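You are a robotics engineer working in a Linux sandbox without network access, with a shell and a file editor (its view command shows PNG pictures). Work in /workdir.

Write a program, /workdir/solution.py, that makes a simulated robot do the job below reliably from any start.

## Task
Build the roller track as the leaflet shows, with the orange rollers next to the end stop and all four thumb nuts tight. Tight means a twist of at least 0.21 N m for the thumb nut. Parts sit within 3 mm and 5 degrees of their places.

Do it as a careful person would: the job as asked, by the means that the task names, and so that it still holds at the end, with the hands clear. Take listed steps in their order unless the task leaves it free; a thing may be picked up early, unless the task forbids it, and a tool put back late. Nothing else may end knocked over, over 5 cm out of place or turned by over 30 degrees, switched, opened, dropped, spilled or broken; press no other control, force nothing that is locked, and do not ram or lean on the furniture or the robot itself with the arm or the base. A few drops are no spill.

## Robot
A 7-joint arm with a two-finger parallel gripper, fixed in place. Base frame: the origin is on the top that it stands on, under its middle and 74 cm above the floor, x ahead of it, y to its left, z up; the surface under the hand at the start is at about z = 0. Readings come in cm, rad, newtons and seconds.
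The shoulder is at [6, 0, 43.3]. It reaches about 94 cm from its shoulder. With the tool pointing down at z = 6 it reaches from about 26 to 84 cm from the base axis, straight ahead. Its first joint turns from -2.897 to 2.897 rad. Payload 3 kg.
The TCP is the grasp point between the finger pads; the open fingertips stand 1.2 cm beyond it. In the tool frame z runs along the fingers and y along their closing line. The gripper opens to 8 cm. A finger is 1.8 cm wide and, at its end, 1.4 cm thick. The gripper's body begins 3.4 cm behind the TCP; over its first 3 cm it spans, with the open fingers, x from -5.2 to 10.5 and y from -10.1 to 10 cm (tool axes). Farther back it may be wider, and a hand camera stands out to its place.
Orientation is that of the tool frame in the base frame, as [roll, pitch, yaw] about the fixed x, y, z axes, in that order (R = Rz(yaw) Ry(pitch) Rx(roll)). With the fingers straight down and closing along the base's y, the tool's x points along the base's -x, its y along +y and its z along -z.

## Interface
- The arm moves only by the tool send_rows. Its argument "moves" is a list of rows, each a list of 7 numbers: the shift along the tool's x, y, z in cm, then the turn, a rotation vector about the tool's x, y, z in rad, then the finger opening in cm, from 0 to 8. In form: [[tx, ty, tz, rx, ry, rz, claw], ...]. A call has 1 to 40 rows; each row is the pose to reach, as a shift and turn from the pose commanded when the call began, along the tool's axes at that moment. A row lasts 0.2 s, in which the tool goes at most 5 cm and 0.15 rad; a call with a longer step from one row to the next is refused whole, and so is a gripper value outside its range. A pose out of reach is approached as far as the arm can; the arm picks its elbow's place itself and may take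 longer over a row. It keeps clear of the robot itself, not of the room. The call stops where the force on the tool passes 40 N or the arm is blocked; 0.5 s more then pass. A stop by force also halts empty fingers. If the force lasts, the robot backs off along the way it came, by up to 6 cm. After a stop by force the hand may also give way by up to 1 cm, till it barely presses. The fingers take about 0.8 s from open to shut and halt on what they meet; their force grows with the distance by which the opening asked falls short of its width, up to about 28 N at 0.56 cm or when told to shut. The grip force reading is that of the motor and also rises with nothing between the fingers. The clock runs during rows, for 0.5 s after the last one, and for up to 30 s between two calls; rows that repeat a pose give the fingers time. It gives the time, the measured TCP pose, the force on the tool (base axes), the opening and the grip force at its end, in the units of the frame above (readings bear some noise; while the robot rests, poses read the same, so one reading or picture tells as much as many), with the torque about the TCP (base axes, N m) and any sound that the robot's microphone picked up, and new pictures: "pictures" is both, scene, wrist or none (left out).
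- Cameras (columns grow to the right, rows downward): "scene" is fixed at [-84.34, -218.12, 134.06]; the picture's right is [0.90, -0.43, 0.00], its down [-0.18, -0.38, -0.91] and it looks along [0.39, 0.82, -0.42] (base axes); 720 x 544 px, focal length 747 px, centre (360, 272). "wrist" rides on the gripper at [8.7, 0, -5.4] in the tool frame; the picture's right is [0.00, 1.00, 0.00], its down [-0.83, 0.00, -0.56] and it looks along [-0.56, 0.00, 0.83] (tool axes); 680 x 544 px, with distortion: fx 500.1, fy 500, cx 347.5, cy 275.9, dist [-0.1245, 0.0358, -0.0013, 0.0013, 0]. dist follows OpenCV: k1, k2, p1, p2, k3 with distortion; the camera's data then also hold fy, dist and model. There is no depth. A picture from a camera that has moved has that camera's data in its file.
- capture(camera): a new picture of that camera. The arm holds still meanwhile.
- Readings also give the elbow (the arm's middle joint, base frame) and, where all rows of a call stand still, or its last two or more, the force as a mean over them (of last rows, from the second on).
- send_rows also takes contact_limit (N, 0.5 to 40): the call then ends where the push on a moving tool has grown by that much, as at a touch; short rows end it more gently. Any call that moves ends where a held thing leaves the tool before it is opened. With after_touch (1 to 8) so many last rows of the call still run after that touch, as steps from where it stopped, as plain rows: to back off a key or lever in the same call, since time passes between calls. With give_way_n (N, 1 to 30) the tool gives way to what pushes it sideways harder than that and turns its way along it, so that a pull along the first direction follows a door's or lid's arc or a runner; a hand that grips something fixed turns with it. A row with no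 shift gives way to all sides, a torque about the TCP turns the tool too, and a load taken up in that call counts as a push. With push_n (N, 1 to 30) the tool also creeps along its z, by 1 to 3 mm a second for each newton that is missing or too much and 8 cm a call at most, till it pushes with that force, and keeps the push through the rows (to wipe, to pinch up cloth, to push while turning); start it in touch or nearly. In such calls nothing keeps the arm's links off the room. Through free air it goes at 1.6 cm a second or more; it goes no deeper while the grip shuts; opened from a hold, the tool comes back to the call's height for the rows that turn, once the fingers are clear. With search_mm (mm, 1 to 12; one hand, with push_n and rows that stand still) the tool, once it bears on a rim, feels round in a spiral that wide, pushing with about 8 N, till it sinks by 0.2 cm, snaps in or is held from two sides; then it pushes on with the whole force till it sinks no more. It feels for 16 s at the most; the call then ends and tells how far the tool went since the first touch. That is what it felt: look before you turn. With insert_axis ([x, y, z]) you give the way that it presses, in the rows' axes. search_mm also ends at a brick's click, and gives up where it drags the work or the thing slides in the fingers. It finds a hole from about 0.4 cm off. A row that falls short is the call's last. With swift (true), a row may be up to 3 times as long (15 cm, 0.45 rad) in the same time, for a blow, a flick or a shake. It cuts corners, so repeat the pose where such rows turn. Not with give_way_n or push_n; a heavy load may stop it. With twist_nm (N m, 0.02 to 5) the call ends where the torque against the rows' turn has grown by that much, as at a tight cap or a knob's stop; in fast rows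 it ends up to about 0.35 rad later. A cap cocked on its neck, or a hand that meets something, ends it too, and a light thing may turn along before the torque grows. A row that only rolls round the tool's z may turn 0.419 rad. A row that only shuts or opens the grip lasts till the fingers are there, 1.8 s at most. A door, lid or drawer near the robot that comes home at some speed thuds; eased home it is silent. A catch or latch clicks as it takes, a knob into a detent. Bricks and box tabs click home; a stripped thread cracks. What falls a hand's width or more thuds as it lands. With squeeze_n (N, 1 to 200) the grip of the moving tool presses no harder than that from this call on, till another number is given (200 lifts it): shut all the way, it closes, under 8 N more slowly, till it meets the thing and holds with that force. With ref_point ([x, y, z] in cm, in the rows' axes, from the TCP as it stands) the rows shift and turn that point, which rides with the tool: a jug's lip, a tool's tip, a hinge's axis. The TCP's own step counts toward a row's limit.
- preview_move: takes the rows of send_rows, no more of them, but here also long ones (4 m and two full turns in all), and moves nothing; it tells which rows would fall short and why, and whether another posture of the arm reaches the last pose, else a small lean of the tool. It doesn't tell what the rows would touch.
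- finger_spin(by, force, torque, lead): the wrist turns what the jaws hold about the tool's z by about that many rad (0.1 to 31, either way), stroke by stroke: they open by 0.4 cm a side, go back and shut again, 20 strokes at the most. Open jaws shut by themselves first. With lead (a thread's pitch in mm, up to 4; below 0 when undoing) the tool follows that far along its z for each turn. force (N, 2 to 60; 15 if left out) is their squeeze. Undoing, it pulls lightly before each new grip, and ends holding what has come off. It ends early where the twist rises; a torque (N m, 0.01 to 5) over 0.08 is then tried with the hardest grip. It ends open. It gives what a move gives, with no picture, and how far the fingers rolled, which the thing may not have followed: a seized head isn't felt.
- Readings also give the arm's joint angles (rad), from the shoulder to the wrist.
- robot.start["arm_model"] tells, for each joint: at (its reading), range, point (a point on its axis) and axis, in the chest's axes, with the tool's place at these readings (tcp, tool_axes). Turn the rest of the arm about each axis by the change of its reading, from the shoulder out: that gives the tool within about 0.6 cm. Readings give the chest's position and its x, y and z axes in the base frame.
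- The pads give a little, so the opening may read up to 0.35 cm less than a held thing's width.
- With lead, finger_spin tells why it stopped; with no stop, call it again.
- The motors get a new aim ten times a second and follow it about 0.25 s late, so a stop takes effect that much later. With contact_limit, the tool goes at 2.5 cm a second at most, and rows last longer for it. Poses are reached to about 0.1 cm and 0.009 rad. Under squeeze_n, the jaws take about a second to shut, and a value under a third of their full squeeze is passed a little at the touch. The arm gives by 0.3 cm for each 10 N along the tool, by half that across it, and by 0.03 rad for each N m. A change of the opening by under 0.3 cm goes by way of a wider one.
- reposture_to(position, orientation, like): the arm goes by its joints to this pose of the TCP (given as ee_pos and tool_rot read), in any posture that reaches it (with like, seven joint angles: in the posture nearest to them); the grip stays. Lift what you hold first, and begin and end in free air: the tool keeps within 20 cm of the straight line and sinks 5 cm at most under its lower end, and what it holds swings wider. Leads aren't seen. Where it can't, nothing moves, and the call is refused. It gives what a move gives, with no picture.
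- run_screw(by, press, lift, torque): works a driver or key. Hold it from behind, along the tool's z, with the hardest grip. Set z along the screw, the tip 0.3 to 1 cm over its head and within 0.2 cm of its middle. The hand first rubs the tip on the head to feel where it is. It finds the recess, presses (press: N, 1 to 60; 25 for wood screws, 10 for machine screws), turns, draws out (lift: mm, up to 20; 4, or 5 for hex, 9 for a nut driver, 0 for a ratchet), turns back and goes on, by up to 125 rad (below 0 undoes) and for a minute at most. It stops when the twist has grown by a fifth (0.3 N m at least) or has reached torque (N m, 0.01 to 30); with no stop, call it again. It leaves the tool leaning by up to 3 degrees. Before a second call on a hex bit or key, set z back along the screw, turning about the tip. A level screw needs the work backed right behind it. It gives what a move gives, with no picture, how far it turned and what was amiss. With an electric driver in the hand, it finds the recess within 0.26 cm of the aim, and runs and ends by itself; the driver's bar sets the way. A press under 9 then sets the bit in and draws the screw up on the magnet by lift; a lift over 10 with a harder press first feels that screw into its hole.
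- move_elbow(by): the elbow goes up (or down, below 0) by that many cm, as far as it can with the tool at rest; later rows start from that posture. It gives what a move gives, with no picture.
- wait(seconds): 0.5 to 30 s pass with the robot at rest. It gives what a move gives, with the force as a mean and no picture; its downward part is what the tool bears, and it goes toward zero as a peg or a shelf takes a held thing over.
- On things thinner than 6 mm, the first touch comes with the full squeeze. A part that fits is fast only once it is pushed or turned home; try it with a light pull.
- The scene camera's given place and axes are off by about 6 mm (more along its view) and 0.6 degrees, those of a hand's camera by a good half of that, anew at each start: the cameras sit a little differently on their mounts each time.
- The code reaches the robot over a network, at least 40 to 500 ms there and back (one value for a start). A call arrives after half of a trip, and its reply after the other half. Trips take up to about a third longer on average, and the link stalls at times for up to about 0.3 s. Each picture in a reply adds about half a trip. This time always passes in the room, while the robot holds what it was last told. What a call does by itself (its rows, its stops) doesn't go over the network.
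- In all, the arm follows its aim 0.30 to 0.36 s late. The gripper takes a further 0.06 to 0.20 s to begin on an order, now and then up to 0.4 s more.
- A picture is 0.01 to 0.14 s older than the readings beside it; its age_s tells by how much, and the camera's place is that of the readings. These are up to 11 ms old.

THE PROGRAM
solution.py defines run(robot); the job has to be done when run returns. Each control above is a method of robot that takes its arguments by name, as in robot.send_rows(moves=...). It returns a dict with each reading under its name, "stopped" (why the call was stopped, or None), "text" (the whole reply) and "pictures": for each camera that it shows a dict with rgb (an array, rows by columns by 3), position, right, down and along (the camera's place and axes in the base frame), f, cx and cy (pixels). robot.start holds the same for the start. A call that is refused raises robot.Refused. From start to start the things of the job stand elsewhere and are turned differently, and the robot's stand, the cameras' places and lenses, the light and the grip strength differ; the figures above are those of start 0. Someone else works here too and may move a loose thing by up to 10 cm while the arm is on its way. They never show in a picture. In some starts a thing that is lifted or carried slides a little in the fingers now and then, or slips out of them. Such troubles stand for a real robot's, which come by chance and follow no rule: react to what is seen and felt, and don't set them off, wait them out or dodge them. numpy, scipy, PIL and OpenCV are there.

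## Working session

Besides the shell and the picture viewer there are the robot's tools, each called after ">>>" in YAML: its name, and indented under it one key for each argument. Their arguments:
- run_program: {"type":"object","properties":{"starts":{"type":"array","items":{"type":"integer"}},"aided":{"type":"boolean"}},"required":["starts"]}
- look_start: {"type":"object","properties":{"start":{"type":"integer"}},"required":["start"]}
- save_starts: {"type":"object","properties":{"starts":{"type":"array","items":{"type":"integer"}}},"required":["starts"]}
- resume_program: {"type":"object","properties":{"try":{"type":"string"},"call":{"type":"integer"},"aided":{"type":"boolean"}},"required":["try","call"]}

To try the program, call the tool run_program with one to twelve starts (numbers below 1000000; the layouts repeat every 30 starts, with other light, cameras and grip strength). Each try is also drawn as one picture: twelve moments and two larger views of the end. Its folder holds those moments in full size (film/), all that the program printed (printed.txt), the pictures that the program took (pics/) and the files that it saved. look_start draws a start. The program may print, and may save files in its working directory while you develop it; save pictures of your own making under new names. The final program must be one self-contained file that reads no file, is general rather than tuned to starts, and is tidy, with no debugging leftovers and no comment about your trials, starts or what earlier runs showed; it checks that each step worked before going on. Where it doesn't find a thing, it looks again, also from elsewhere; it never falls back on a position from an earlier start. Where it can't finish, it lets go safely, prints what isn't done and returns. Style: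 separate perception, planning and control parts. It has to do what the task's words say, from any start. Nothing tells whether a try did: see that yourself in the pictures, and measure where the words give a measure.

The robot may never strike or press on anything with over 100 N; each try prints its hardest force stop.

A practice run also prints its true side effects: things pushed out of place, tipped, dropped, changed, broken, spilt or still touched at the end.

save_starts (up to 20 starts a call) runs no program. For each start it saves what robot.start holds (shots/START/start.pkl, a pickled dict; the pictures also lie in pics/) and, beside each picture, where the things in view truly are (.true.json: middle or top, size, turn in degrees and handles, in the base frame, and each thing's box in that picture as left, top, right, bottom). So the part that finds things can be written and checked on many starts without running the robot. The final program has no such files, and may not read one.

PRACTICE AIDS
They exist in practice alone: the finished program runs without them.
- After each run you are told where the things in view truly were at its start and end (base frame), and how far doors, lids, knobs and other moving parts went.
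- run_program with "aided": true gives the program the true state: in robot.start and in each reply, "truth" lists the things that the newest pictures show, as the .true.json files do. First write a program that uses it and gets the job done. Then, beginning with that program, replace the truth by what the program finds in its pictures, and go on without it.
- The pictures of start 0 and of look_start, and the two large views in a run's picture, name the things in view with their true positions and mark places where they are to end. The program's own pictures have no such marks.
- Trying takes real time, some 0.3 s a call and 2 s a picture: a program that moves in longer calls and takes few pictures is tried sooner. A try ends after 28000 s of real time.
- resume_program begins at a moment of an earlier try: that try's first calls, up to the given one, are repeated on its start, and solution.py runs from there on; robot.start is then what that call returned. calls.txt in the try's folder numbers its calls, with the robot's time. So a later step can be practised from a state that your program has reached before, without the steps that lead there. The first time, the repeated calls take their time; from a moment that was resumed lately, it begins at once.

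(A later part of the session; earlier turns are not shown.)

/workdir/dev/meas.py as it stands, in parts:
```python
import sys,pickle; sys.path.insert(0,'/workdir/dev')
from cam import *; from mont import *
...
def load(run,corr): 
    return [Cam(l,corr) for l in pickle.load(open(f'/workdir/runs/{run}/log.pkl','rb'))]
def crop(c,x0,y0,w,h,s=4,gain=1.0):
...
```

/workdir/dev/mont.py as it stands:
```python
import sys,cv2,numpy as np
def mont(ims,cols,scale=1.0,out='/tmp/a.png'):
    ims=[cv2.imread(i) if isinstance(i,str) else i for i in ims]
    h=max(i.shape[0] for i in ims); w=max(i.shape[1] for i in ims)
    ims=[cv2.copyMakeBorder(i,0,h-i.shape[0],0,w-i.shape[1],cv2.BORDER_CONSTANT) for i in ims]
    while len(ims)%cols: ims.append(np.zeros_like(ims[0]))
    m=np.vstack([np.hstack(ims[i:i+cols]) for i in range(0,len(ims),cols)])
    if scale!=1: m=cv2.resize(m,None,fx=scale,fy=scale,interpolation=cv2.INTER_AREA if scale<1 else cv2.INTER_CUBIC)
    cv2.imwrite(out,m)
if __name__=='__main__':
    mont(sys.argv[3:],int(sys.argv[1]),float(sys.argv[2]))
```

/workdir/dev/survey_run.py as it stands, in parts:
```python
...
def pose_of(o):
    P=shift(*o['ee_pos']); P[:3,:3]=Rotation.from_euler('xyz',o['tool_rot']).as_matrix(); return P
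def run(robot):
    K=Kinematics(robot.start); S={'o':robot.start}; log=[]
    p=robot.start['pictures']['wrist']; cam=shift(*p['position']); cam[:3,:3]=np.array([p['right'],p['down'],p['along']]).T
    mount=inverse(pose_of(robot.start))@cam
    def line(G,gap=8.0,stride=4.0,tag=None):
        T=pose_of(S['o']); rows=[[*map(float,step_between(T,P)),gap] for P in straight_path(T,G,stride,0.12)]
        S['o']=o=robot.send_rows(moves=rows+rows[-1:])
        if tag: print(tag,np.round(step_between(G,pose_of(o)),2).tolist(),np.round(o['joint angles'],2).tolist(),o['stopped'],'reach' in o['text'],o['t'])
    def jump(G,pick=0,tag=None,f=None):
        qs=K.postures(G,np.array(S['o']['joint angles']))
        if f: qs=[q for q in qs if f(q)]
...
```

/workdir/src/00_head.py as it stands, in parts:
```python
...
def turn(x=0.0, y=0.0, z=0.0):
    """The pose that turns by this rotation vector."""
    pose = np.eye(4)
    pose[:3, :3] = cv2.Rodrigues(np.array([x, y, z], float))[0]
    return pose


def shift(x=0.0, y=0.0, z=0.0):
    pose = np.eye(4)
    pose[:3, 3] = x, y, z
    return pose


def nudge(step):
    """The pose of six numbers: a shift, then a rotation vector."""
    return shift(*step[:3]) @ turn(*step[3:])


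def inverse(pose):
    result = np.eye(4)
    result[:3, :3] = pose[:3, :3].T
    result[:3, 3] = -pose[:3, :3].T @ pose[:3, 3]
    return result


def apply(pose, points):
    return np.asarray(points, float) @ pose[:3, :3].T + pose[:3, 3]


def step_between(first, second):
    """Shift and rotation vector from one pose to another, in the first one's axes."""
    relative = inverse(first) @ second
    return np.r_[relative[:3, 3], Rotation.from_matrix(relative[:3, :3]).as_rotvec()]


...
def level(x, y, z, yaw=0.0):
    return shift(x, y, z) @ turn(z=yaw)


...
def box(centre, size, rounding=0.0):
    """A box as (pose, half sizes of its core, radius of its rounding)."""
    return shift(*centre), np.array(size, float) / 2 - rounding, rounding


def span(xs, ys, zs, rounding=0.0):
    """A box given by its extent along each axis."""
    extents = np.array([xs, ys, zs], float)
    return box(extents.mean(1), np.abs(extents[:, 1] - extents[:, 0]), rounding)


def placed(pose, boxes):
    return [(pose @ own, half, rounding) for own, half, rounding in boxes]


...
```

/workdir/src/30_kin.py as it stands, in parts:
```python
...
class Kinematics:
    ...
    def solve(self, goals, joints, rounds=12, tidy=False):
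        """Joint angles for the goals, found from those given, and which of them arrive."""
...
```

View /tmp/a.png

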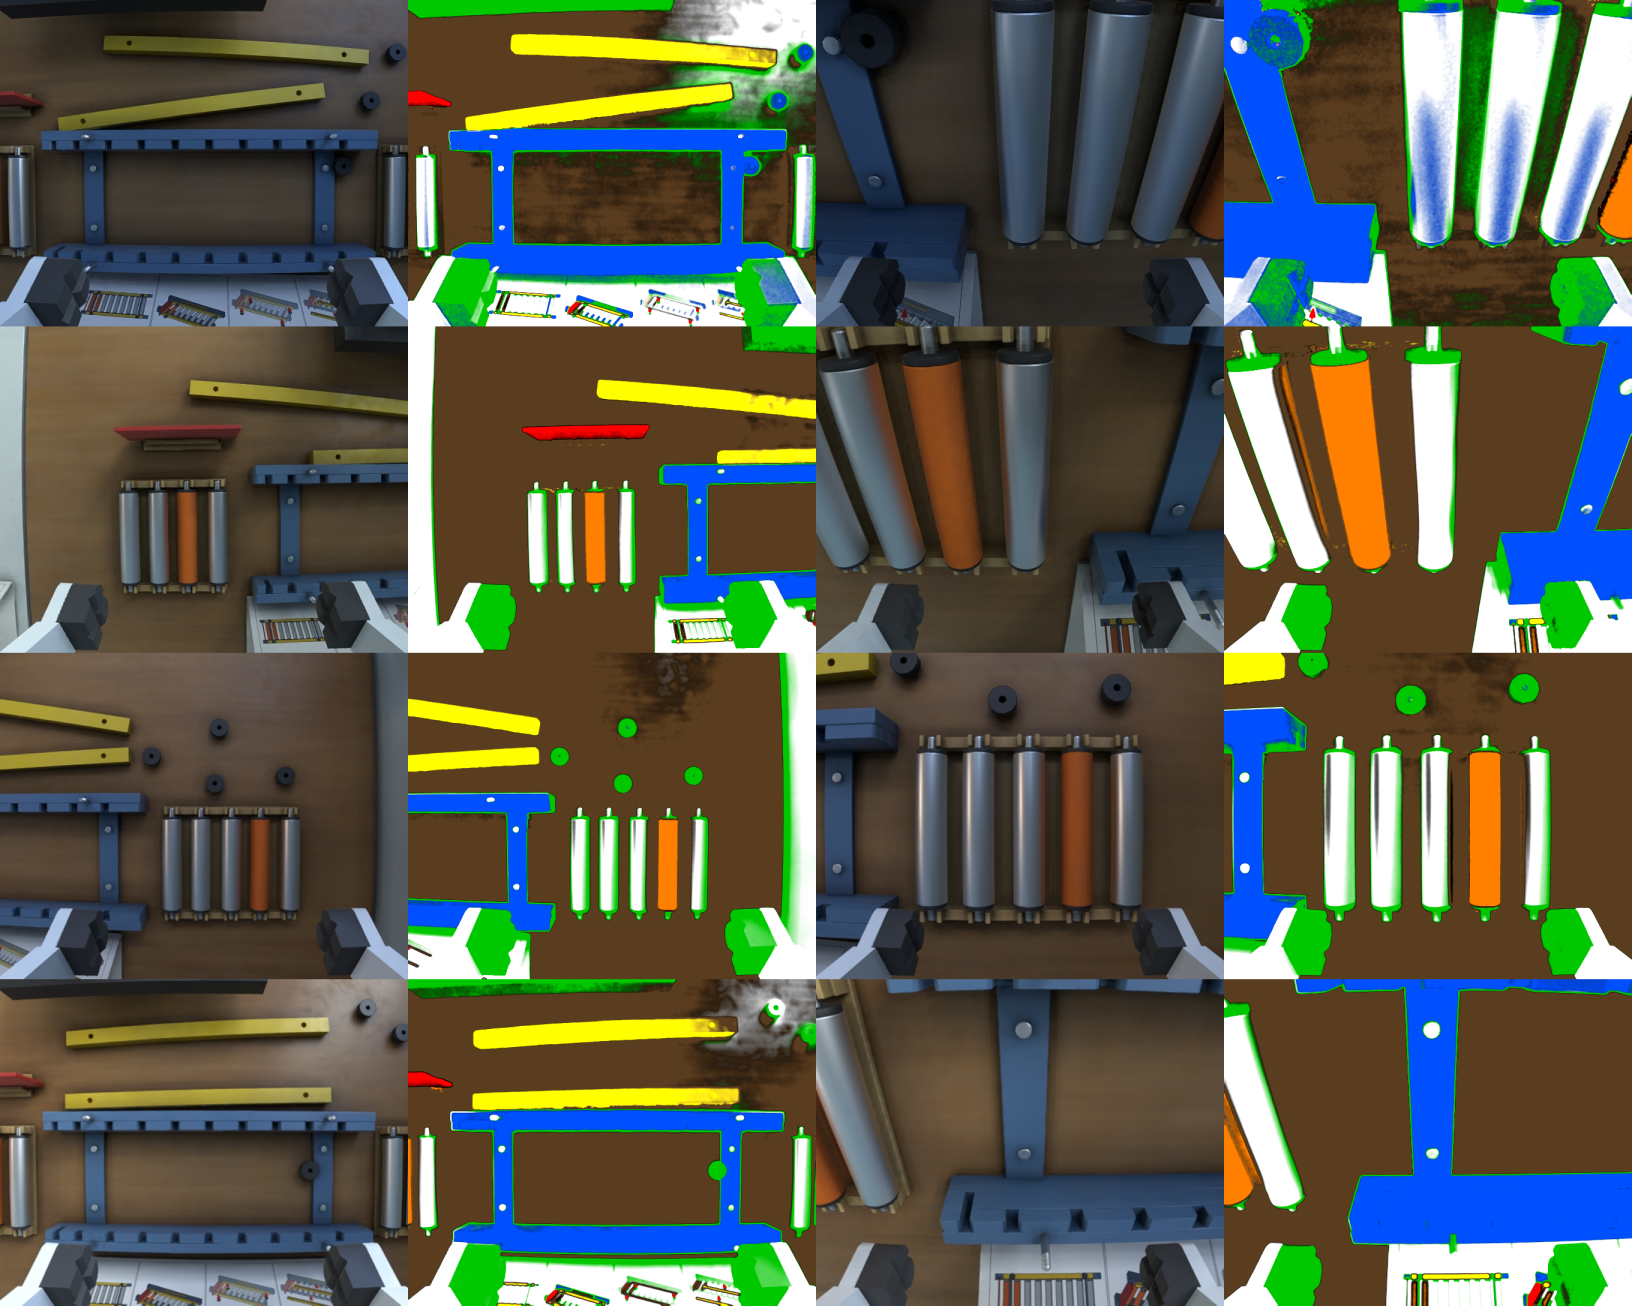

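```bash
cd /workdir/src && cat > 10_parts.py <<'E'

# =============================================================================
# The parts: their sizes, their outlines and the room they take
# =============================================================================

CUES = ("blue", "yellow", "red", "orange", "steel", "black", "light")

RAIL_LENGTH, RAIL_INNER, RAIL_OUTER, RAIL_TOP = 47.0, 7.2, 9.8, 5.0
NOTCHES = 4.6 * np.arange(-4, 5)
ROLLER_SEAT = 4.25
SLOT, SLOT_FLOOR = 21.7, 2.0
STUD_ACROSS, STUD_ALONG, STUD_TOP = 8.7, 16.1, 7.8
ROLLER_RADIUS, ROLLER_BODY, ROLLER_CAPS, ROLLER_LENGTH = 1.4, 13.2, 14.0, 16.6
CAP_RADIUS = 1.36
STOP_SIZE = (16.6, 0.6, 7.5)
BAR_SIZE = (40.0, 2.2, 1.8)
NUT_RADIUS, NUT_HEIGHT, THREAD_PITCH = 1.4, 1.6, 0.1
LEAFLET_WIDTH, LEAFLET_HEIGHT, LEAFLET_RUN, LEAFLET_DEPTH = 42.0, 26.5, 13.4, 19.3

UP = np.array([0.0, 0.0, 1.0])
NOTHING = np.zeros(3)


def edge(start, end, outward, faces, cue, spacing):
    """Samples along an edge; they show where just one of the two faces is in sight.

    Each sample is a row: point, tangent, outward direction, the faces' normals, cue.
    """
    length = np.linalg.norm(end - start)
    count = max(1, round(length / spacing))
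    return [[*(start + (end - start) * (k + 0.5) / count), *((end - start) / length),
             *outward, *faces[0], *faces[1], CUES.index(cue)] for k in range(count)]


def polygon_sides(points, height):
    """Start, end and outward normal of each side of a counter-clockwise polygon."""
    points = np.c_[points, np.full(len(points), height)]
    for start, end in zip(points, np.roll(points, -1, 0)):
        normal = np.cross(end - start, UP)
        yield start, end, normal / np.linalg.norm(normal)


def prism_outline(points, low, high, cue, spacing, bottom=True):
    sides = list(polygon_sides(points, low))
    rise, rows = UP * (high - low), []
    for (start, end, normal), (_, _, before) in zip(sides, sides[-1:] + sides):
        rows += edge(start + rise, end + rise, normal + UP, (normal, UP), cue, spacing)
        rows += edge(start, start + rise, normal + before, (normal, before), cue, spacing / 2)
        if bottom:
            rows += edge(start, end, normal - UP, (normal, -UP), cue, spacing)
    return np.array(rows)


def rim_outline(points, height, cue, spacing, hole=False):
    """The border of an upward face, or of a hole in it."""
    return np.array([row for start, end, normal in polygon_sides(points, height)
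                     for row in edge(start, end, -normal if hole else normal, (UP, NOTHING), cue, spacing)])


def moved_outline(pose, outline):
    result = outline.copy()
    result[:, :15] = (outline[:, :15].reshape(-1, 3) @ pose[:3, :3].T).reshape(-1, 15)
    result[:, :3] += pose[:3, 3]
    return result


def circle(radius, count=24, x=0.0):
    angles = 2 * np.pi * np.arange(count) / count
    return np.c_[x + radius * np.cos(angles), radius * np.sin(angles)]


def rectangle(length, width):
    return np.array([[1, -1], [1, 1], [-1, 1], [-1, -1]]) * [length / 2, width / 2]


def box_outline(solid, cue, spacing):
    pose, half, _ = solid
    return moved_outline(pose, prism_outline(rectangle(*(2 * half[:2])), -half[2], half[2], cue, spacing))


@dataclass(frozen=True, eq=False)
class Kind:
    """A kind of part. Its own x axis is its long one, its origin its middle."""
    name: str
    cue: str
    outline: np.ndarray
    solids: list
    width: float = 0.0


@dataclass(eq=False)
class Thing:
    kind: Kind
    pose: np.ndarray
    support: float = 1.0

    @property
    def solids(self):
        return placed(self.pose, self.kind.solids)

    @property
    def place(self):
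        return self.pose[:3, 3]


def frame_kind():
    ends = (-RAIL_LENGTH / 2, RAIL_LENGTH / 2)
    rails = [span((side * RAIL_INNER, side * RAIL_OUTER), ends, (0, RAIL_TOP)) for side in (-1, 1)]
    ties = [span((-RAIL_INNER, RAIL_INNER), (side * 16, side * 19), (0, 0.55)) for side in (-1, 1)]
    return Kind("frame", "blue", np.vstack([box_outline(solid, "blue", 0.7) for solid in rails + ties]), rails + ties)


def roller_kind(name, cue):
    """The black end caps make the outline: the mirroring flanks of the body are too vague."""
    cap = prism_outline(circle(CAP_RADIUS, 36), ROLLER_BODY / 2, ROLLER_CAPS / 2, "black", 0.2, bottom=False)
    seam = [row for start, end, normal in polygon_sides(circle(ROLLER_RADIUS, 36), ROLLER_BODY / 2)
            for row in edge(start, end, -UP, (normal, NOTHING), "black", 0.25)]
    outline = [moved_outline(turn(y=side * np.pi / 2), np.vstack([cap, seam])) for side in (-1, 1)]
    solids = [box(NOTHING, (ROLLER_CAPS + 1.0, 2 * ROLLER_RADIUS, 2 * ROLLER_RADIUS), 1.0),
              box(NOTHING, (ROLLER_LENGTH, 0.8, 0.8), 0.3)]
    return Kind(name, cue, np.vstack(outline), solids, 2 * ROLLER_RADIUS)


def bar_kind():
    solid = box(NOTHING, BAR_SIZE)
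    holes = [rim_outline(circle(0.42, 20, side * STUD_ALONG), BAR_SIZE[2] / 2, "light", 1.0, hole=True)
             for side in (-1, 1)]
    return Kind("guide bar", "yellow", np.vstack([box_outline(solid, "yellow", 0.4), *holes]), [solid], BAR_SIZE[1])


def nut_kind():
    outline = [prism_outline(circle(NUT_RADIUS - 0.02), -NUT_HEIGHT / 2, NUT_HEIGHT / 2, "black", 0.4),
               rim_outline(circle(0.35, 16), NUT_HEIGHT / 2, "light", 1.0, hole=True)]
    solid = box(NOTHING, (2 * NUT_RADIUS, 2 * NUT_RADIUS, NUT_HEIGHT), 0.7)
    return Kind("thumb nut", "black", np.vstack(outline), [solid], 2 * NUT_RADIUS - 0.1)


def leaflet_kind():
    """The leaflet's origin is the middle of its front foot; its face leans back along x."""
    slant = np.hypot(LEAFLET_HEIGHT, LEAFLET_RUN)
    face = shift(LEAFLET_RUN / 2, 0, LEAFLET_HEIGHT / 2) @ turn(y=-np.arctan2(LEAFLET_HEIGHT, LEAFLET_RUN))
    outline = moved_outline(face, rim_outline(rectangle(slant, LEAFLET_WIDTH), 0.0, "steel", 0.7))
    solids = [*placed(face, [span((-slant / 2, slant / 2), (-LEAFLET_WIDTH / 2, LEAFLET_WIDTH / 2), (-4, 0))]),
              span((LEAFLET_RUN, LEAFLET_DEPTH), (-LEAFLET_WIDTH / 2, LEAFLET_WIDTH / 2), (0, LEAFLET_HEIGHT - 2))]
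    return Kind("leaflet", "steel", outline, solids)


FRAME, BAR, NUT, LEAFLET = frame_kind(), bar_kind(), nut_kind(), leaflet_kind()
STEEL_ROLLER, ORANGE_ROLLER = roller_kind("steel roller", "steel"), roller_kind("orange roller", "orange")
STOP = Kind("end stop", "red", box_outline(box(NOTHING, STOP_SIZE), "red", 0.3), [box(NOTHING, STOP_SIZE)], STOP_SIZE[1])

# The robot's own shape: the stand in base axes, the hand in tool axes.
STAND = [span((-30, 14.7), (-13, 21.6), (7, 10)), box((0, 0, 0), (22, 22, 28), 10.0),
         span((-10, 13.5), (-8.5, 8.5), (10, 25), 4.0)]
PALM = [span((-2.0, 2.0), (-10.15, 10.15), (-3.4, -12.6)), span((-2.5, 2.5), (-10.15, 10.15), (-4.2, -12.6)),
        span((-3.2, 3.2), (-10.15, 10.15), (-6.0, -12.6)), span((-5.2, 0), (-2.6, 2.6), (-4.4, -9.0)),
        span((3, 10.6), (-2.0, 2.0), (-5.0, -10.5)), span((-4.6, 4.6), (-4.6, 4.6), (-9, -19), 2.0)]
FINGERTIP = 1.2


def fingers(opening):
    return [solid for side in (-1, 1) for solid in (
        span((-0.9, 0.9), (side * opening / 2, side * (opening / 2 + 1.4)), (-0.7, FINGERTIP), 0.1),
        span((-1.0, 1.0), (side * (opening / 2 + 0.3), side * (opening / 2 + 1.9)), (-1.6, -0.7), 0.4),
        span((-1.05, 1.05), (side * opening / 2, side * (opening / 2 + 2.7)), (-3.4, -1.5), 0.4))]

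E
cat > 20_view.py <<'E'

# =============================================================================
# Perception: pictures and the fitting of outlines to them
# =============================================================================

def camera_pose(picture):
    pose = shift(*picture["position"])
    axes = np.array([picture["right"], picture["down"], picture["along"]]).T
    pose[:3, :3] = Rotation.from_matrix(axes).as_matrix()
    return pose


def sample(image, pixels):
    pixels = np.clip(pixels, -1e4, 1e4).astype(np.float32)
    return cv2.remap(image, pixels[..., 0], pixels[..., 1], cv2.INTER_LINEAR, borderMode=cv2.BORDER_REPLICATE)


def hidden(eye, points, solids, margin=0.0):
    """Which points lie behind one of the boxes, as seen from the eye."""
    result = np.zeros(points.shape[:-1], bool)
    for pose, half, rounding in solids:
        size = half + 0.7 * rounding + margin
        start = (eye - pose[:3, 3]) @ pose[:3, :3]
        rays = (points - eye) @ pose[:3, :3] + 1e-9
        first, second = (-size - start) / rays, (size - start) / rays
        enter, leave = np.minimum(first, second).max(-1), np.maximum(first, second).min(-1)
        result |= (enter < leave) & (enter < 1) & (leave > 0)
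    return result


@dataclass
class Calibration:
    """Where the robot stands, and how its hand camera is off in place and colour."""
    base: np.ndarray = field(default_factory=lambda: np.eye(4))
    camera: np.ndarray = field(default_factory=lambda: np.eye(4))
    tool_offset: np.ndarray = field(default_factory=lambda: np.zeros(3))
    cast: np.ndarray = field(default_factory=lambda: np.zeros(2))


class View:
    """A picture of the hand camera, with the reading of the tool that goes with it."""

    def __init__(self, picture, reading, opening, calibration):
        self.rgb = cv2.GaussianBlur(picture["rgb"].astype(np.float32), (0, 0), 0.7)
        self.told, self.reading, self.opening = camera_pose(picture), reading, opening
        self.calibration = calibration
        self.focal = np.array([picture["f"], picture.get("fy", picture["f"])])
        self.centre = np.array([picture["cx"], picture["cy"]])
        self.distortion = np.array(picture.get("dist", np.zeros(5)))
        self._cues = {}

    @property
    def pose(self):
        return self.calibration.base @ self.told @ self.calibration.camera

    @property
    def tool(self):
        return self.calibration.base @ shift(*self.calibration.tool_offset) @ self.reading

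    @property
    def eye(self):
        return self.pose[:3, 3]

    def project(self, points, pose=None):
        """Pixels of points; those far out of sight land far outside the picture."""
        local = apply(inverse(self.pose if pose is None else pose), points)
        x, y = np.moveaxis(local[..., :2] / np.maximum(local[..., 2:], 1e-3), -1, 0)
        k1, k2, p1, p2, k3 = self.distortion
        square = np.minimum(x * x + y * y, 1.5)
        gain = 1 + square * (k1 + square * (k2 + square * k3))
        x, y = (x * gain + 2 * p1 * x * y + p2 * (square + 2 * x * x),
                y * gain + 2 * p2 * x * y + p1 * (square + 2 * y * y))
        return np.stack([x, y], -1) * self.focal + self.centre

    def shows(self, points, blockers=(), border=4):
        pixels = self.project(points)
        inside = ((pixels > border) & (pixels < np.array(self.rgb.shape[1::-1]) - 1 - border)).all(-1)
        inside[inside] = ~hidden(self.eye, points[inside], [*placed(self.tool, fingers(self.opening)), *blockers], 0.12)
        return inside

    def chroma(self):
        """The logarithms of red over green and of green over blue."""
        logs = np.log(cv2.GaussianBlur(self.rgb, (0, 0), 0.8) + 2)
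        return logs[..., :2] - logs[..., 1:]

    def cue(self, name):
        """A picture that is high where things have this colour; 0.3 is a clear contrast."""
        key = (name, *self.calibration.cast)
        if key not in self._cues:
            rg, gb = np.moveaxis(self.chroma() - self.calibration.cast.astype(np.float32), -1, 0)
            light = np.log(self.rgb.max(-1) + 2)
            tint = np.minimum(np.abs(rg + gb + 0.2), 0.8)
            self._cues[key] = {
                "blue": lambda: np.clip(-rg - gb, 0.0, 0.7),
                "yellow": lambda: np.clip(gb - np.abs(rg), 0.0, 0.9),
                "red": lambda: np.clip(rg - np.abs(gb), 0.1, 1.0),
                "orange": lambda: np.clip(np.minimum(rg, gb), 0.2, 0.7) * 2,
                "steel": lambda: 0.6 * light - tint,
                "black": lambda: -light - 0.8 * tint,
                "light": lambda: light,
            }[name]()
        return self._cues[key]

    def edges(self, outline, pose, reach, blockers):
        """Looks across a part's outline for the edges that belong to it.

        Returns the outline's points in the part's axes, the normals in the picture,
        the pixels found, and whether there was an edge.
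        """
        rows = moved_outline(pose, outline)
        sight = self.eye - rows[:, :3]
        sight /= np.linalg.norm(sight, axis=1, keepdims=True)
        facing = [np.sum(rows[:, k:k + 3] * sight, 1) for k in (9, 12)]
        keep = np.where(rows[:, 12:15].any(1), (facing[0] > 0) != (facing[1] > 0), facing[0] > 0.2)
        keep[keep] = self.shows(rows[keep, :3] + 0.4 * sight[keep], blockers)
        rows = rows[keep]
        if not len(rows):
            return np.zeros((0, 3)), np.zeros((0, 2)), np.zeros((0, 2)), np.zeros(0, bool)
        pixels = self.project(rows[:, :3])
        normals = (self.project(rows[:, :3] + 0.01 * rows[:, 3:6]) - pixels)[:, ::-1] * [1, -1]
        normals *= np.sign(np.sum(normals * (self.project(rows[:, :3] + 0.01 * rows[:, 6:9]) - pixels), 1))[:, None]
        normals /= np.linalg.norm(normals, axis=1, keepdims=True) + 1e-12
        lines = pixels[:, None] + np.arange(-reach - 3, reach + 4)[:, None] * normals[:, None]
        profiles = np.zeros(lines.shape[:2])
        for index in np.unique(rows[:, 15]):
            chosen = rows[:, 15] == index
            profiles[chosen] = sample(self.cue(CUES[int(index)]), lines[chosen])
        drops = ndimage.correlate1d(profiles, np.array([1, 1, 1, 0, -1, -1, -1]) / 3, axis=1)[:, 3:-3]
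        offsets = np.arange(-reach, reach + 1)
        best = np.argmax(drops * (1 - 0.4 * np.abs(offsets) / reach), 1)
        found = drops[np.arange(len(best)), best] > 0.13
        pixels = pixels + offsets[best, None] * normals
        return outline[keep, :3], normals, pixels + self._half_way(pixels, normals)[:, None] * normals, found

    def _half_way(self, pixels, normals):
        """How far along the normals the colour is half way between inside and outside."""
        colours = sample(self.rgb, pixels[:, None] + np.arange(-3, 4)[:, None] * normals[:, None])
        contrast = colours[:, :1] - colours[:, -1:]
        shares = np.sum((colours - colours[:, -1:]) * contrast, 2) / (np.sum(contrast ** 2, 2) + 1e-6)
        return np.clip(shares, 0, 1).sum(1) - 3.5


def fit(kind, pose, views, leeway, reach=12, blockers=(), camera_leeway=None):
    """Fits a part's outline to the views, starting from a rough pose.

    leeway tells how far the pose may be off along and about the part's own axes;
    with camera_leeway the camera's place on its mount is corrected as well.
    The result's support is the share of the outline that lies on an edge.
    """
    scales = np.r_[leeway, np.zeros(6) if camera_leeway is None else camera_leeway]
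    free = np.flatnonzero(scales)
    calibration, values = views[0].calibration, np.zeros(12)
    mount = calibration.camera

    def misses(trial):
        part, camera = pose @ nudge(trial[:6]), mount @ nudge(trial[6:])
        return np.concatenate([
            np.sum((view.project(apply(part, points), calibration.base @ view.told @ camera) - pixels) * normals, 1)
            for view, (points, normals, pixels, _) in zip(views, matches)])

    for window in (reach, reach, (reach + 3) // 2, (reach + 8) // 4, 3, 3):
        matches = [view.edges(kind.outline, pose @ nudge(values[:6]), window, blockers) for view in views]
        found = np.concatenate([match[3] for match in matches])
        if found.sum() < 8:
            return Thing(kind, pose, 0.0)
        errors = misses(values)
        slopes = np.array([(misses(values + 1e-4 * np.eye(12)[k]) - errors) / 1e-4 for k in free]).T * scales[free]
        step = np.zeros(len(free))
        for tolerance in np.geomspace(window, max(0.6, window / 6), 5):
            weights = found / (1 + ((errors + slopes @ step) / tolerance) ** 2) ** 2 / 2
            step = -np.linalg.solve(slopes.T @ (slopes * weights[:, None]) + np.eye(len(free)),
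                                    slopes.T @ (weights * errors) + values[free] / scales[free])
        values[free] += step * scales[free]
        calibration.camera = mount @ nudge(values[6:])
    return Thing(kind, pose @ nudge(values[:6]), float(np.mean(found & (np.abs(misses(values)) < 1.8))))


class Plan:
    """The views of a level surface, merged into a map."""

    def __init__(self, views, xs, ys, height, cell=0.3, blockers=(), sharpness=4):
        self.origin, self.cell, self.height = np.array([xs[0], ys[0]]), cell, height
        x, y = np.meshgrid(np.arange(*xs, cell), np.arange(*ys, cell))
        points = np.dstack([x, y, np.full_like(x, height)])
        self.layers = []
        for view in views:
            steepness = (view.eye[2] - height) / np.linalg.norm(view.eye - points, axis=2)
            self.layers.append((view, view.project(points), view.shows(points, blockers) * steepness ** sharpness))
        self.seen = sum(weight for _, _, weight in self.layers) > 0

    def image(self, cue):
        total = sum(sample(view.cue(cue), pixels) * weight for view, pixels, weight in self.layers)
        return (total / (sum(weight for _, _, weight in self.layers) + 1e-12)).astype(np.float32)

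    def search(self, cue, shape, radius, yaws, contrast, count):
        """Level poses where a shape stands out from what lies round it, the clearest first.

        shape(x, y) gives a mask of the part and masks of its surroundings.
        """
        image, seen = self.image(cue), self.seen.astype(np.float32)
        steps = np.arange(-int(radius / self.cell), int(radius / self.cell) + 1) * self.cell
        x, y = np.meshgrid(steps, steps)
        best, best_yaw = np.full(image.shape, -1.0), np.zeros(image.shape)
        for yaw in yaws:
            means, shares = [], []
            for mask in shape(x * np.cos(yaw) + y * np.sin(yaw), y * np.cos(yaw) - x * np.sin(yaw)):
                kernel = (mask / mask.sum()).astype(np.float32)
                shares.append(cv2.filter2D(seen, -1, kernel, borderType=cv2.BORDER_CONSTANT))
                means.append(cv2.filter2D(image, -1, kernel, borderType=cv2.BORDER_CONSTANT) / (shares[-1] + 1e-4))
            around = np.where(np.array(shares[1:]) > 0.2, means[1:], means[0])
            score = (means[0] - (around.max(0) + around.mean(0)) / 2) * np.clip(shares[0] * 2 - 0.6, 0, 1)
            best_yaw[score > best] = yaw
            best = np.maximum(best, score)
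        peaks = np.argwhere((best == ndimage.maximum_filter(best, int(2.0 / self.cell) | 1)) & (best > contrast))
        peaks = sorted(peaks, key=lambda peak: -best[tuple(peak)])[:count]
        return [level(*(self.origin + peak[::-1] * self.cell), self.height, best_yaw[tuple(peak)]) for peak in peaks]

E
cat > /workdir/dev/data.py <<'E'
import sys,pickle,glob,os,time
import numpy as np
np.set_printoptions(precision=2,suppress=True,linewidth=170)
src=''.join(open(f).read() for f in sorted(glob.glob('/workdir/src/*.py')))
open('/tmp/sol.py','w').write(src); sys.path.insert(0,'/tmp'); sys.path.insert(0,'/workdir/dev')
from sol import *
from mont import mont
RUNS=sorted(glob.glob('/workdir/runs/01[45]_start*'),key=lambda r:int(r.split('start')[1]))
def pose_of(o):
    P=shift(*o['ee_pos']); P[:3,:3]=Rotation.from_euler('xyz',o['tool_rot']).as_matrix(); return P
def load(run):
    D=pickle.load(open(run+'/log.pkl','rb')); cal=Calibration()
    V={l['name']:View(l['pic'],pose_of(l['o']),8.0,cal) for l in D['log']}
    T={}
    for l in D['log']:
        for t in l['truth']: T[(t['name'],tuple(np.round(np.array(t['centre'])/2)))]=t
    U=[]
    for t in T.values():
        if not any(u['name']==t['name'] and np.linalg.norm(np.array(u['centre'])-t['centre'])<0.5 for u in U): U.append(t)
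    return V,cal,D['F'],U,D['start']
def draw(view,things,reach=3,blockers=(),crop=None,scale=1,gain=1.4):
    im=np.clip(view.rgb[:,:,::-1]*gain,0,255).astype(np.uint8); im=cv2.resize(im,None,fx=scale,fy=scale,interpolation=cv2.INTER_CUBIC)
    for t in things:
        P,n,px,f=view.edges(t.kind.outline,t.pose,reach,blockers)
        if not len(P): continue
        uv=view.project(apply(t.pose,P)); e=np.abs(((px-uv)*n).sum(1))
        for u,ok,ee in zip(uv,f,e): cv2.circle(im,tuple(np.round((u+.5)*scale-.5).astype(int)),1,(0,255,0) if ok and ee<1.8 else (0,0,255),-1)
    if crop: x,y,w,h=[int(c*scale) for c in crop]; im=im[y:y+h,x:x+w]
    return im
E
cd /workdir; cat > /tmp/t.py <<'E'
import sys; sys.path.insert(0,'/workdir/dev')
from data import *
def frame_shape(x,y):
    x,y=np.abs(x),np.abs(y)
    rails=(x>RAIL_INNER)&(x<RAIL_OUTER)&(y<23.5)
    return [rails|((x<7)&(y>16)&(y<19)), ((x<5.5)&(y<14))|((x>11.5)&(x<13)&(y<24)), (x>6)&(x<11)&(y>24.5)&(y<27)]
ims=[]
for run in RUNS:
    V,cal,F,U,st=load(run); t=time.time()
    P=Plan([V['first']],(0,80),(-55,55),3.0,0.5)
    c=P.search('blue',frame_shape,29,np.radians(np.arange(-90,90,3)),0.2,1)
    p=c[0]; p[2,3]=0; r0=step_between(F,p)
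    hi=[V[k] for k in('first','mid','right','left','leaf')]
    f=fit(FRAME,p,hi,[1,1,0,0,0,.05],14)
    allv=hi+[v for k,v in V.items() if k.startswith('cal')]
    f=fit(FRAME,f.pose,allv,[1,1,.1,0,0,.02],24,camera_leeway=[.4,.4,.4,.008,.008,.008])
    f=fit(FRAME,f.pose,allv,[1,1,.1,0,0,.02],5,camera_leeway=[.4,.4,.4,.008,.008,.008])
    s=step_between(F,f.pose); m=step_between(np.eye(4),cal.camera)
    A=np.vstack([np.hstack([v.reading[:3,:3],np.eye(3)]) for v in allv]); b=np.hstack([v.told[:3,3]-v.reading[:3,3] for v in allv]); x=np.linalg.lstsq(A,b,rcond=None)[0]
    print(run[-7:],r0[[0,1,5]],'sup %.2f'%f.support,s[:3],'%.4f'%s[5],'cam',m[:3],m[3:]*100,'m,b',x,'net',s[:3]-F[:3,:3].T@x[3:],'%.1fs'%(time.time()-t))
    pickle.dump((f.pose,cal.camera,x[3:]),open(run+'/cal.pkl','wb'))
    if run.endswith('t13'): ims=[draw(V[k],[f]) for k in('mid','cal0.5','cal1','cal2')]
mont(ims,2,1.0)
E
python3 /tmp/t.py
```

```text
_start1 [ 0.05 -0.95  0.  ] sup 0.82 [-0.03 -0.05  0.03] 0.0007 cam [ 0.05  0.06 -0.92] [-0.25  0.19 -0.07] m,b [ 8.67  0.01 -5.41 -0.09 -0.05 -0.14] net [0.06 0.   0.17] 1.3s
_start3 [ 0.05 -0.45  0.  ] sup 0.79 [ 0.01  0.01 -0.03] 0.0003 cam [ 0.41 -0.18  0.03] [-0.17  0.03  0.26] m,b [ 8.66  0.   -5.34 -0.05  0.06 -0.06] net [ 0.06 -0.05  0.03] 1.3s
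_start4 [ 0.05 -0.45  0.  ] sup 0.80 [ 0.08 -0.04 -0.01] -0.0002 cam [-0.09 -0.35 -0.6 ] [-0.64 -0.07  0.84] m,b [ 8.66  0.   -5.38  0.05  0.01 -0.1 ] net [ 0.03 -0.05  0.09] 1.3s
_start9 [-0.45 -0.95  0.  ] sup 0.81 [ 0.01 -0.07  0.03] 0.0001 cam [ 0.6   0.24 -0.15] [-0.06  0.    0.53] m,b [ 8.66  0.01 -5.37 -0.06 -0.05 -0.07] net [ 0.07 -0.02  0.1 ] 1.3s
start12 [ 0.71 -0.66  0.  ] sup 0.82 [ 0.1  -0.01  0.05] 0.0002 cam [ 0.15 -0.01  0.72] [-0.02  0.4   0.53] m,b [ 8.66  0.   -5.33  0.07 -0.02 -0.03] net [ 0.04 -0.04  0.08] 1.3s
start13 [-0.45  0.05  0.  ] sup 0.85 [ 0.05 -0.1   0.05] -0.0006 cam [0.1  0.14 0.75] [-0.12 -0.28 -0.1 ] m,b [ 8.66 -0.   -5.36  0.02 -0.08 -0.09] net [ 0.02 -0.01  0.14] 1.3s
start16 [ 0.71 -0.05  0.  ] sup 0.80 [0.05 0.04 0.  ] -0.0005 cam [ 0.1  -0.23 -0.19] [0.3  0.14 0.11] m,b [ 8.66  0.01 -5.39  0.05  0.04 -0.12] net [ 0.04 -0.03  0.12] 1.3s
start17 [-0.45  0.05  0.  ] sup 0.85 [ 0.1 -0.1  0. ] 0.0004 cam [-0.06  0.09  0.46] [-0.55 -0.21 -1.  ] m,b [ 8.66  0.01 -5.35  0.03 -0.05 -0.05] net [ 0.07 -0.05  0.05] 1.3s
start18 [0.36 0.3  0.  ] sup 0.83 [ 0.13 -0.05  0.02] -0.0009 cam [-0.16 -0.19 -0.66] [0.29 0.26 0.17] m,b [ 8.66  0.01 -5.43  0.03 -0.05 -0.13] net [ 0.07 -0.03  0.14] 1.3s
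start19 [0.05 0.05 0.  ] sup 0.79 [ 0.03 -0.07  0.06] 0.0006 cam [-0.05 -0.3   0.29] [-0.53 -0.05  0.22] m,b [ 8.66 -0.   -5.39 -0.03 -0.05 -0.1 ] net [ 0.05 -0.02  0.16] 1.3s
start20 [ 0.05 -0.45  0.  ] sup 0.81 [ 0.09 -0.06  0.04] 0.0004 cam [ 0.   -0.09  0.15] [-0.14  0.33  0.25] m,b [ 8.65 -0.   -5.35  0.05 -0.02 -0.04] net [ 0.05 -0.04  0.08] 1.3s
start23 [-0.95 -0.45  0.  ] sup 0.81 [-0.04 -0.03  0.01] 0.0003 cam [-0.16  0.26 -0.31] [-0.75  0.03 -0.01] m,b [ 8.66  0.01 -5.33 -0.07  0.02 -0.05] net [ 0.03 -0.05  0.06] 1.2s
start27 [-0.45  0.05  0.  ] sup 0.82 [ 0.08 -0.06 -0.03] 0.0003 cam [-0.24  0.13 -0.26] [-0.38 -0.24  0.29] m,b [ 8.66  0.   -5.38  0.04 -0.05 -0.1 ] net [ 0.04 -0.01  0.07] 1.2s
```

View /tmp/a.png

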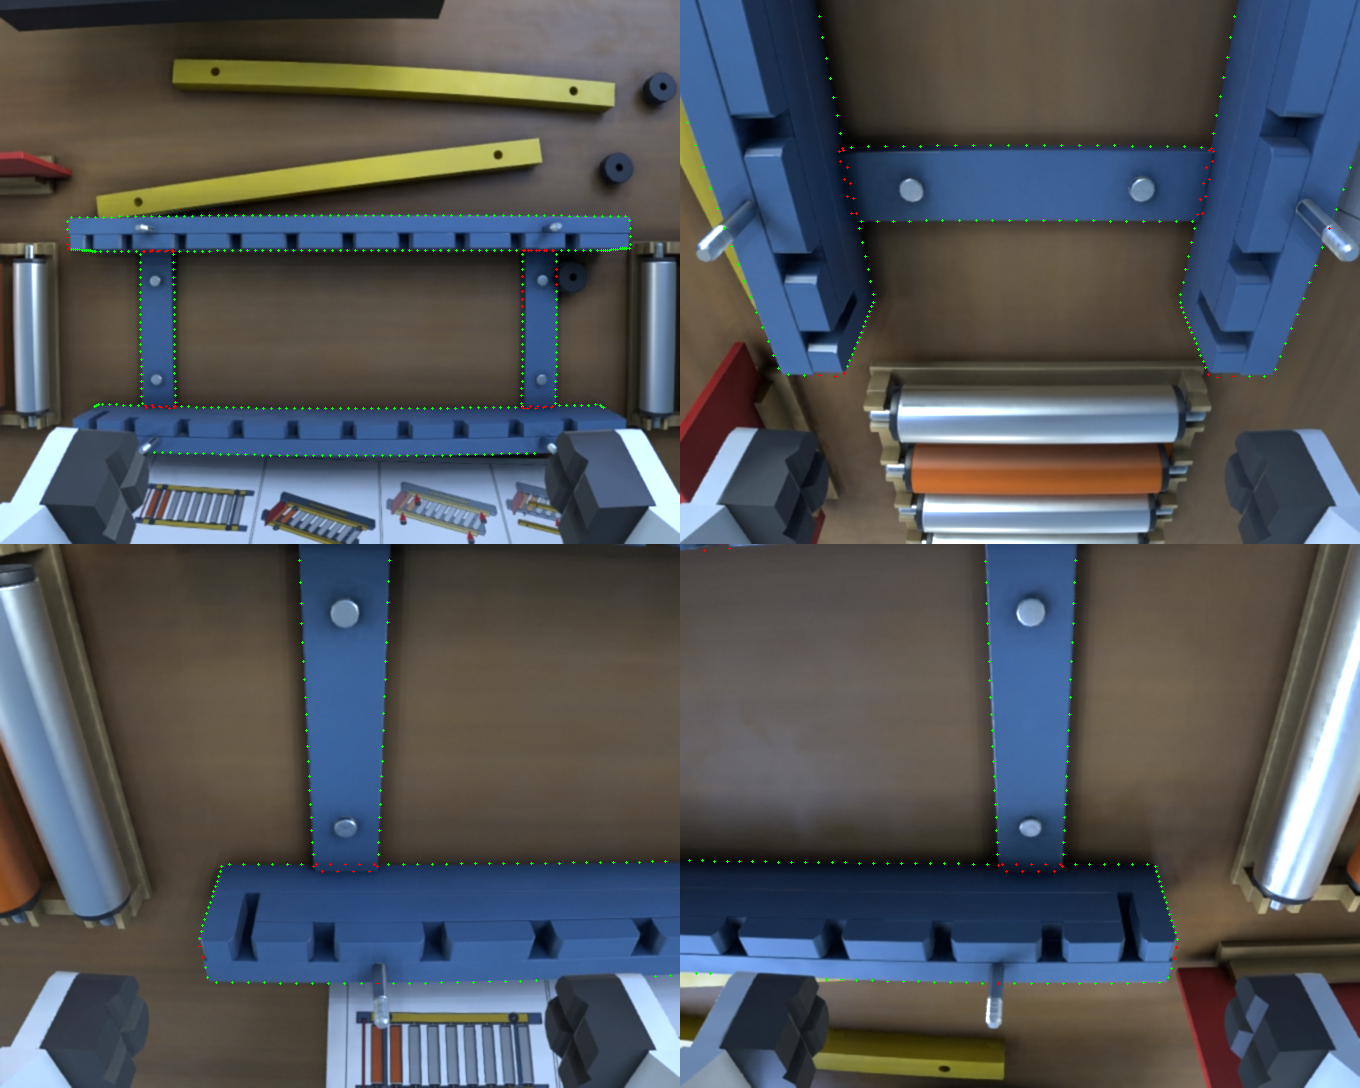

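```bash
cd /workdir; cat > /tmp/t.py <<'E'
import sys; sys.path.insert(0,'/workdir/dev')
from data import *
H=np.zeros((9,9)); g=np.zeros(9); rms=[]
for run in RUNS:
    V,cal,F,U,st=load(run); fp,cal.camera,cal.tool_offset=pickle.load(open(run+'/cal.pkl','rb'))
    allv=[V[k] for k in V if k in('first','mid','right','left','leaf') or k.startswith('cal')]
    J=[];E=[]
    for v in allv:
        P,n,px,f=v.edges(FRAME.outline,fp,3,())
        e0=((v.project(apply(fp,P))-px)*n).sum(1); ok=f&(np.abs(e0)<1.8); P,n,px,e0=P[ok],n[ok],px[ok],e0[ok]
        def r(P=P,pose=fp,cam=None): return (((v.project(apply(pose,P),cam)-px)*n).sum(1)-e0)/1e-4
        a=np.abs(P); s=np.sign(P); near=lambda x,c:np.abs(x-c)<1e-3; tie=(a[:,0]<7.19)
        D=[(near(a[:,1],23.5)*s[:,1],1),(near(a[:,0],7.2)*s[:,0],0),(near(a[:,0],9.8)*s[:,0],0),(near(P[:,2],5)*1.,2),(tie*near(a[:,1],16)*s[:,1],1),(tie*near(a[:,1],19)*s[:,1],1),(near(P[:,2],.55)*1.,2),(tie*near(P[:,2],0)*1.,2)]
        cols=[r(P+1e-4*d[:,None]*np.eye(3)[k]) for d,k in D]+[np.ones(len(P))]
        cols+=[r(pose=fp@nudge(1e-4*np.eye(6)[k])) for k in (0,1,2,5)]+[r(cam=v.pose@nudge(1e-4*np.eye(6)[k])) for k in range(6)]
        J.append(np.array(cols).T); E.append(e0)
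    J=np.vstack(J);E=np.hstack(E); A,B=J[:,:9],J[:,9:]
    Pj=lambda X:X-B@np.linalg.lstsq(B,X,rcond=None)[0]
    A=Pj(A); e=Pj(E); H+=A.T@A; g+=A.T@e
    x=-np.linalg.solve(A.T@A+np.eye(9)*1,A.T@e); print(run[-7:],x,'%.2f %.2f'%(e.std(),(e+A@x).std()))
print('halflen inner outer top tie0 tie1 tieh tiebottom px', np.round(-np.linalg.solve(H,g),3).tolist())
E
python3 /tmp/t.py
```

```text
_start1 [-0.02  0.    0.01 -0.07 -0.    0.01 -0.01  0.11 -0.36] 0.45 0.38
_start3 [-0.02  0.01  0.02 -0.08  0.01  0.    0.    0.08 -0.39] 0.51 0.43
_start4 [-0.03 -0.01  0.   -0.08 -0.01 -0.01 -0.02  0.09 -0.44] 0.50 0.43
_start9 [-0.02 -0.    0.03 -0.07 -0.01  0.01 -0.01  0.16 -0.48] 0.47 0.40
start12 [-0.03 -0.02 -0.01 -0.07 -0.01  0.   -0.01  0.15 -0.41] 0.50 0.41
start13 [-0.03  0.    0.01 -0.06 -0.01  0.    0.01  0.13 -0.38] 0.48 0.40
start16 [-0.03 -0.02 -0.   -0.08 -0.01  0.   -0.04  0.1  -0.43] 0.47 0.40
start17 [-0.02 -0.01  0.02 -0.08  0.    0.01 -0.01  0.11 -0.45] 0.48 0.41
start18 [-0.03 -0.03 -0.01 -0.08 -0.01  0.02 -0.07  0.1  -0.49] 0.46 0.39
start19 [-0.02 -0.01  0.04 -0.1  -0.01  0.01 -0.02  0.12 -0.49] 0.52 0.42
start20 [-0.02 -0.01  0.02 -0.08  0.    0.01  0.01  0.13 -0.48] 0.50 0.42
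start23 [-0.01  0.    0.01 -0.06 -0.01  0.   -0.04  0.08 -0.43] 0.45 0.40
start27 [-0.03 -0.01  0.01 -0.06 -0.01 -0.    0.    0.12 -0.46] 0.47 0.38
halflen inner outer top tie0 tie1 tieh tiebottom px [-0.024, -0.008, 0.012, -0.075, -0.007, 0.006, -0.016, 0.112, -0.446]
```

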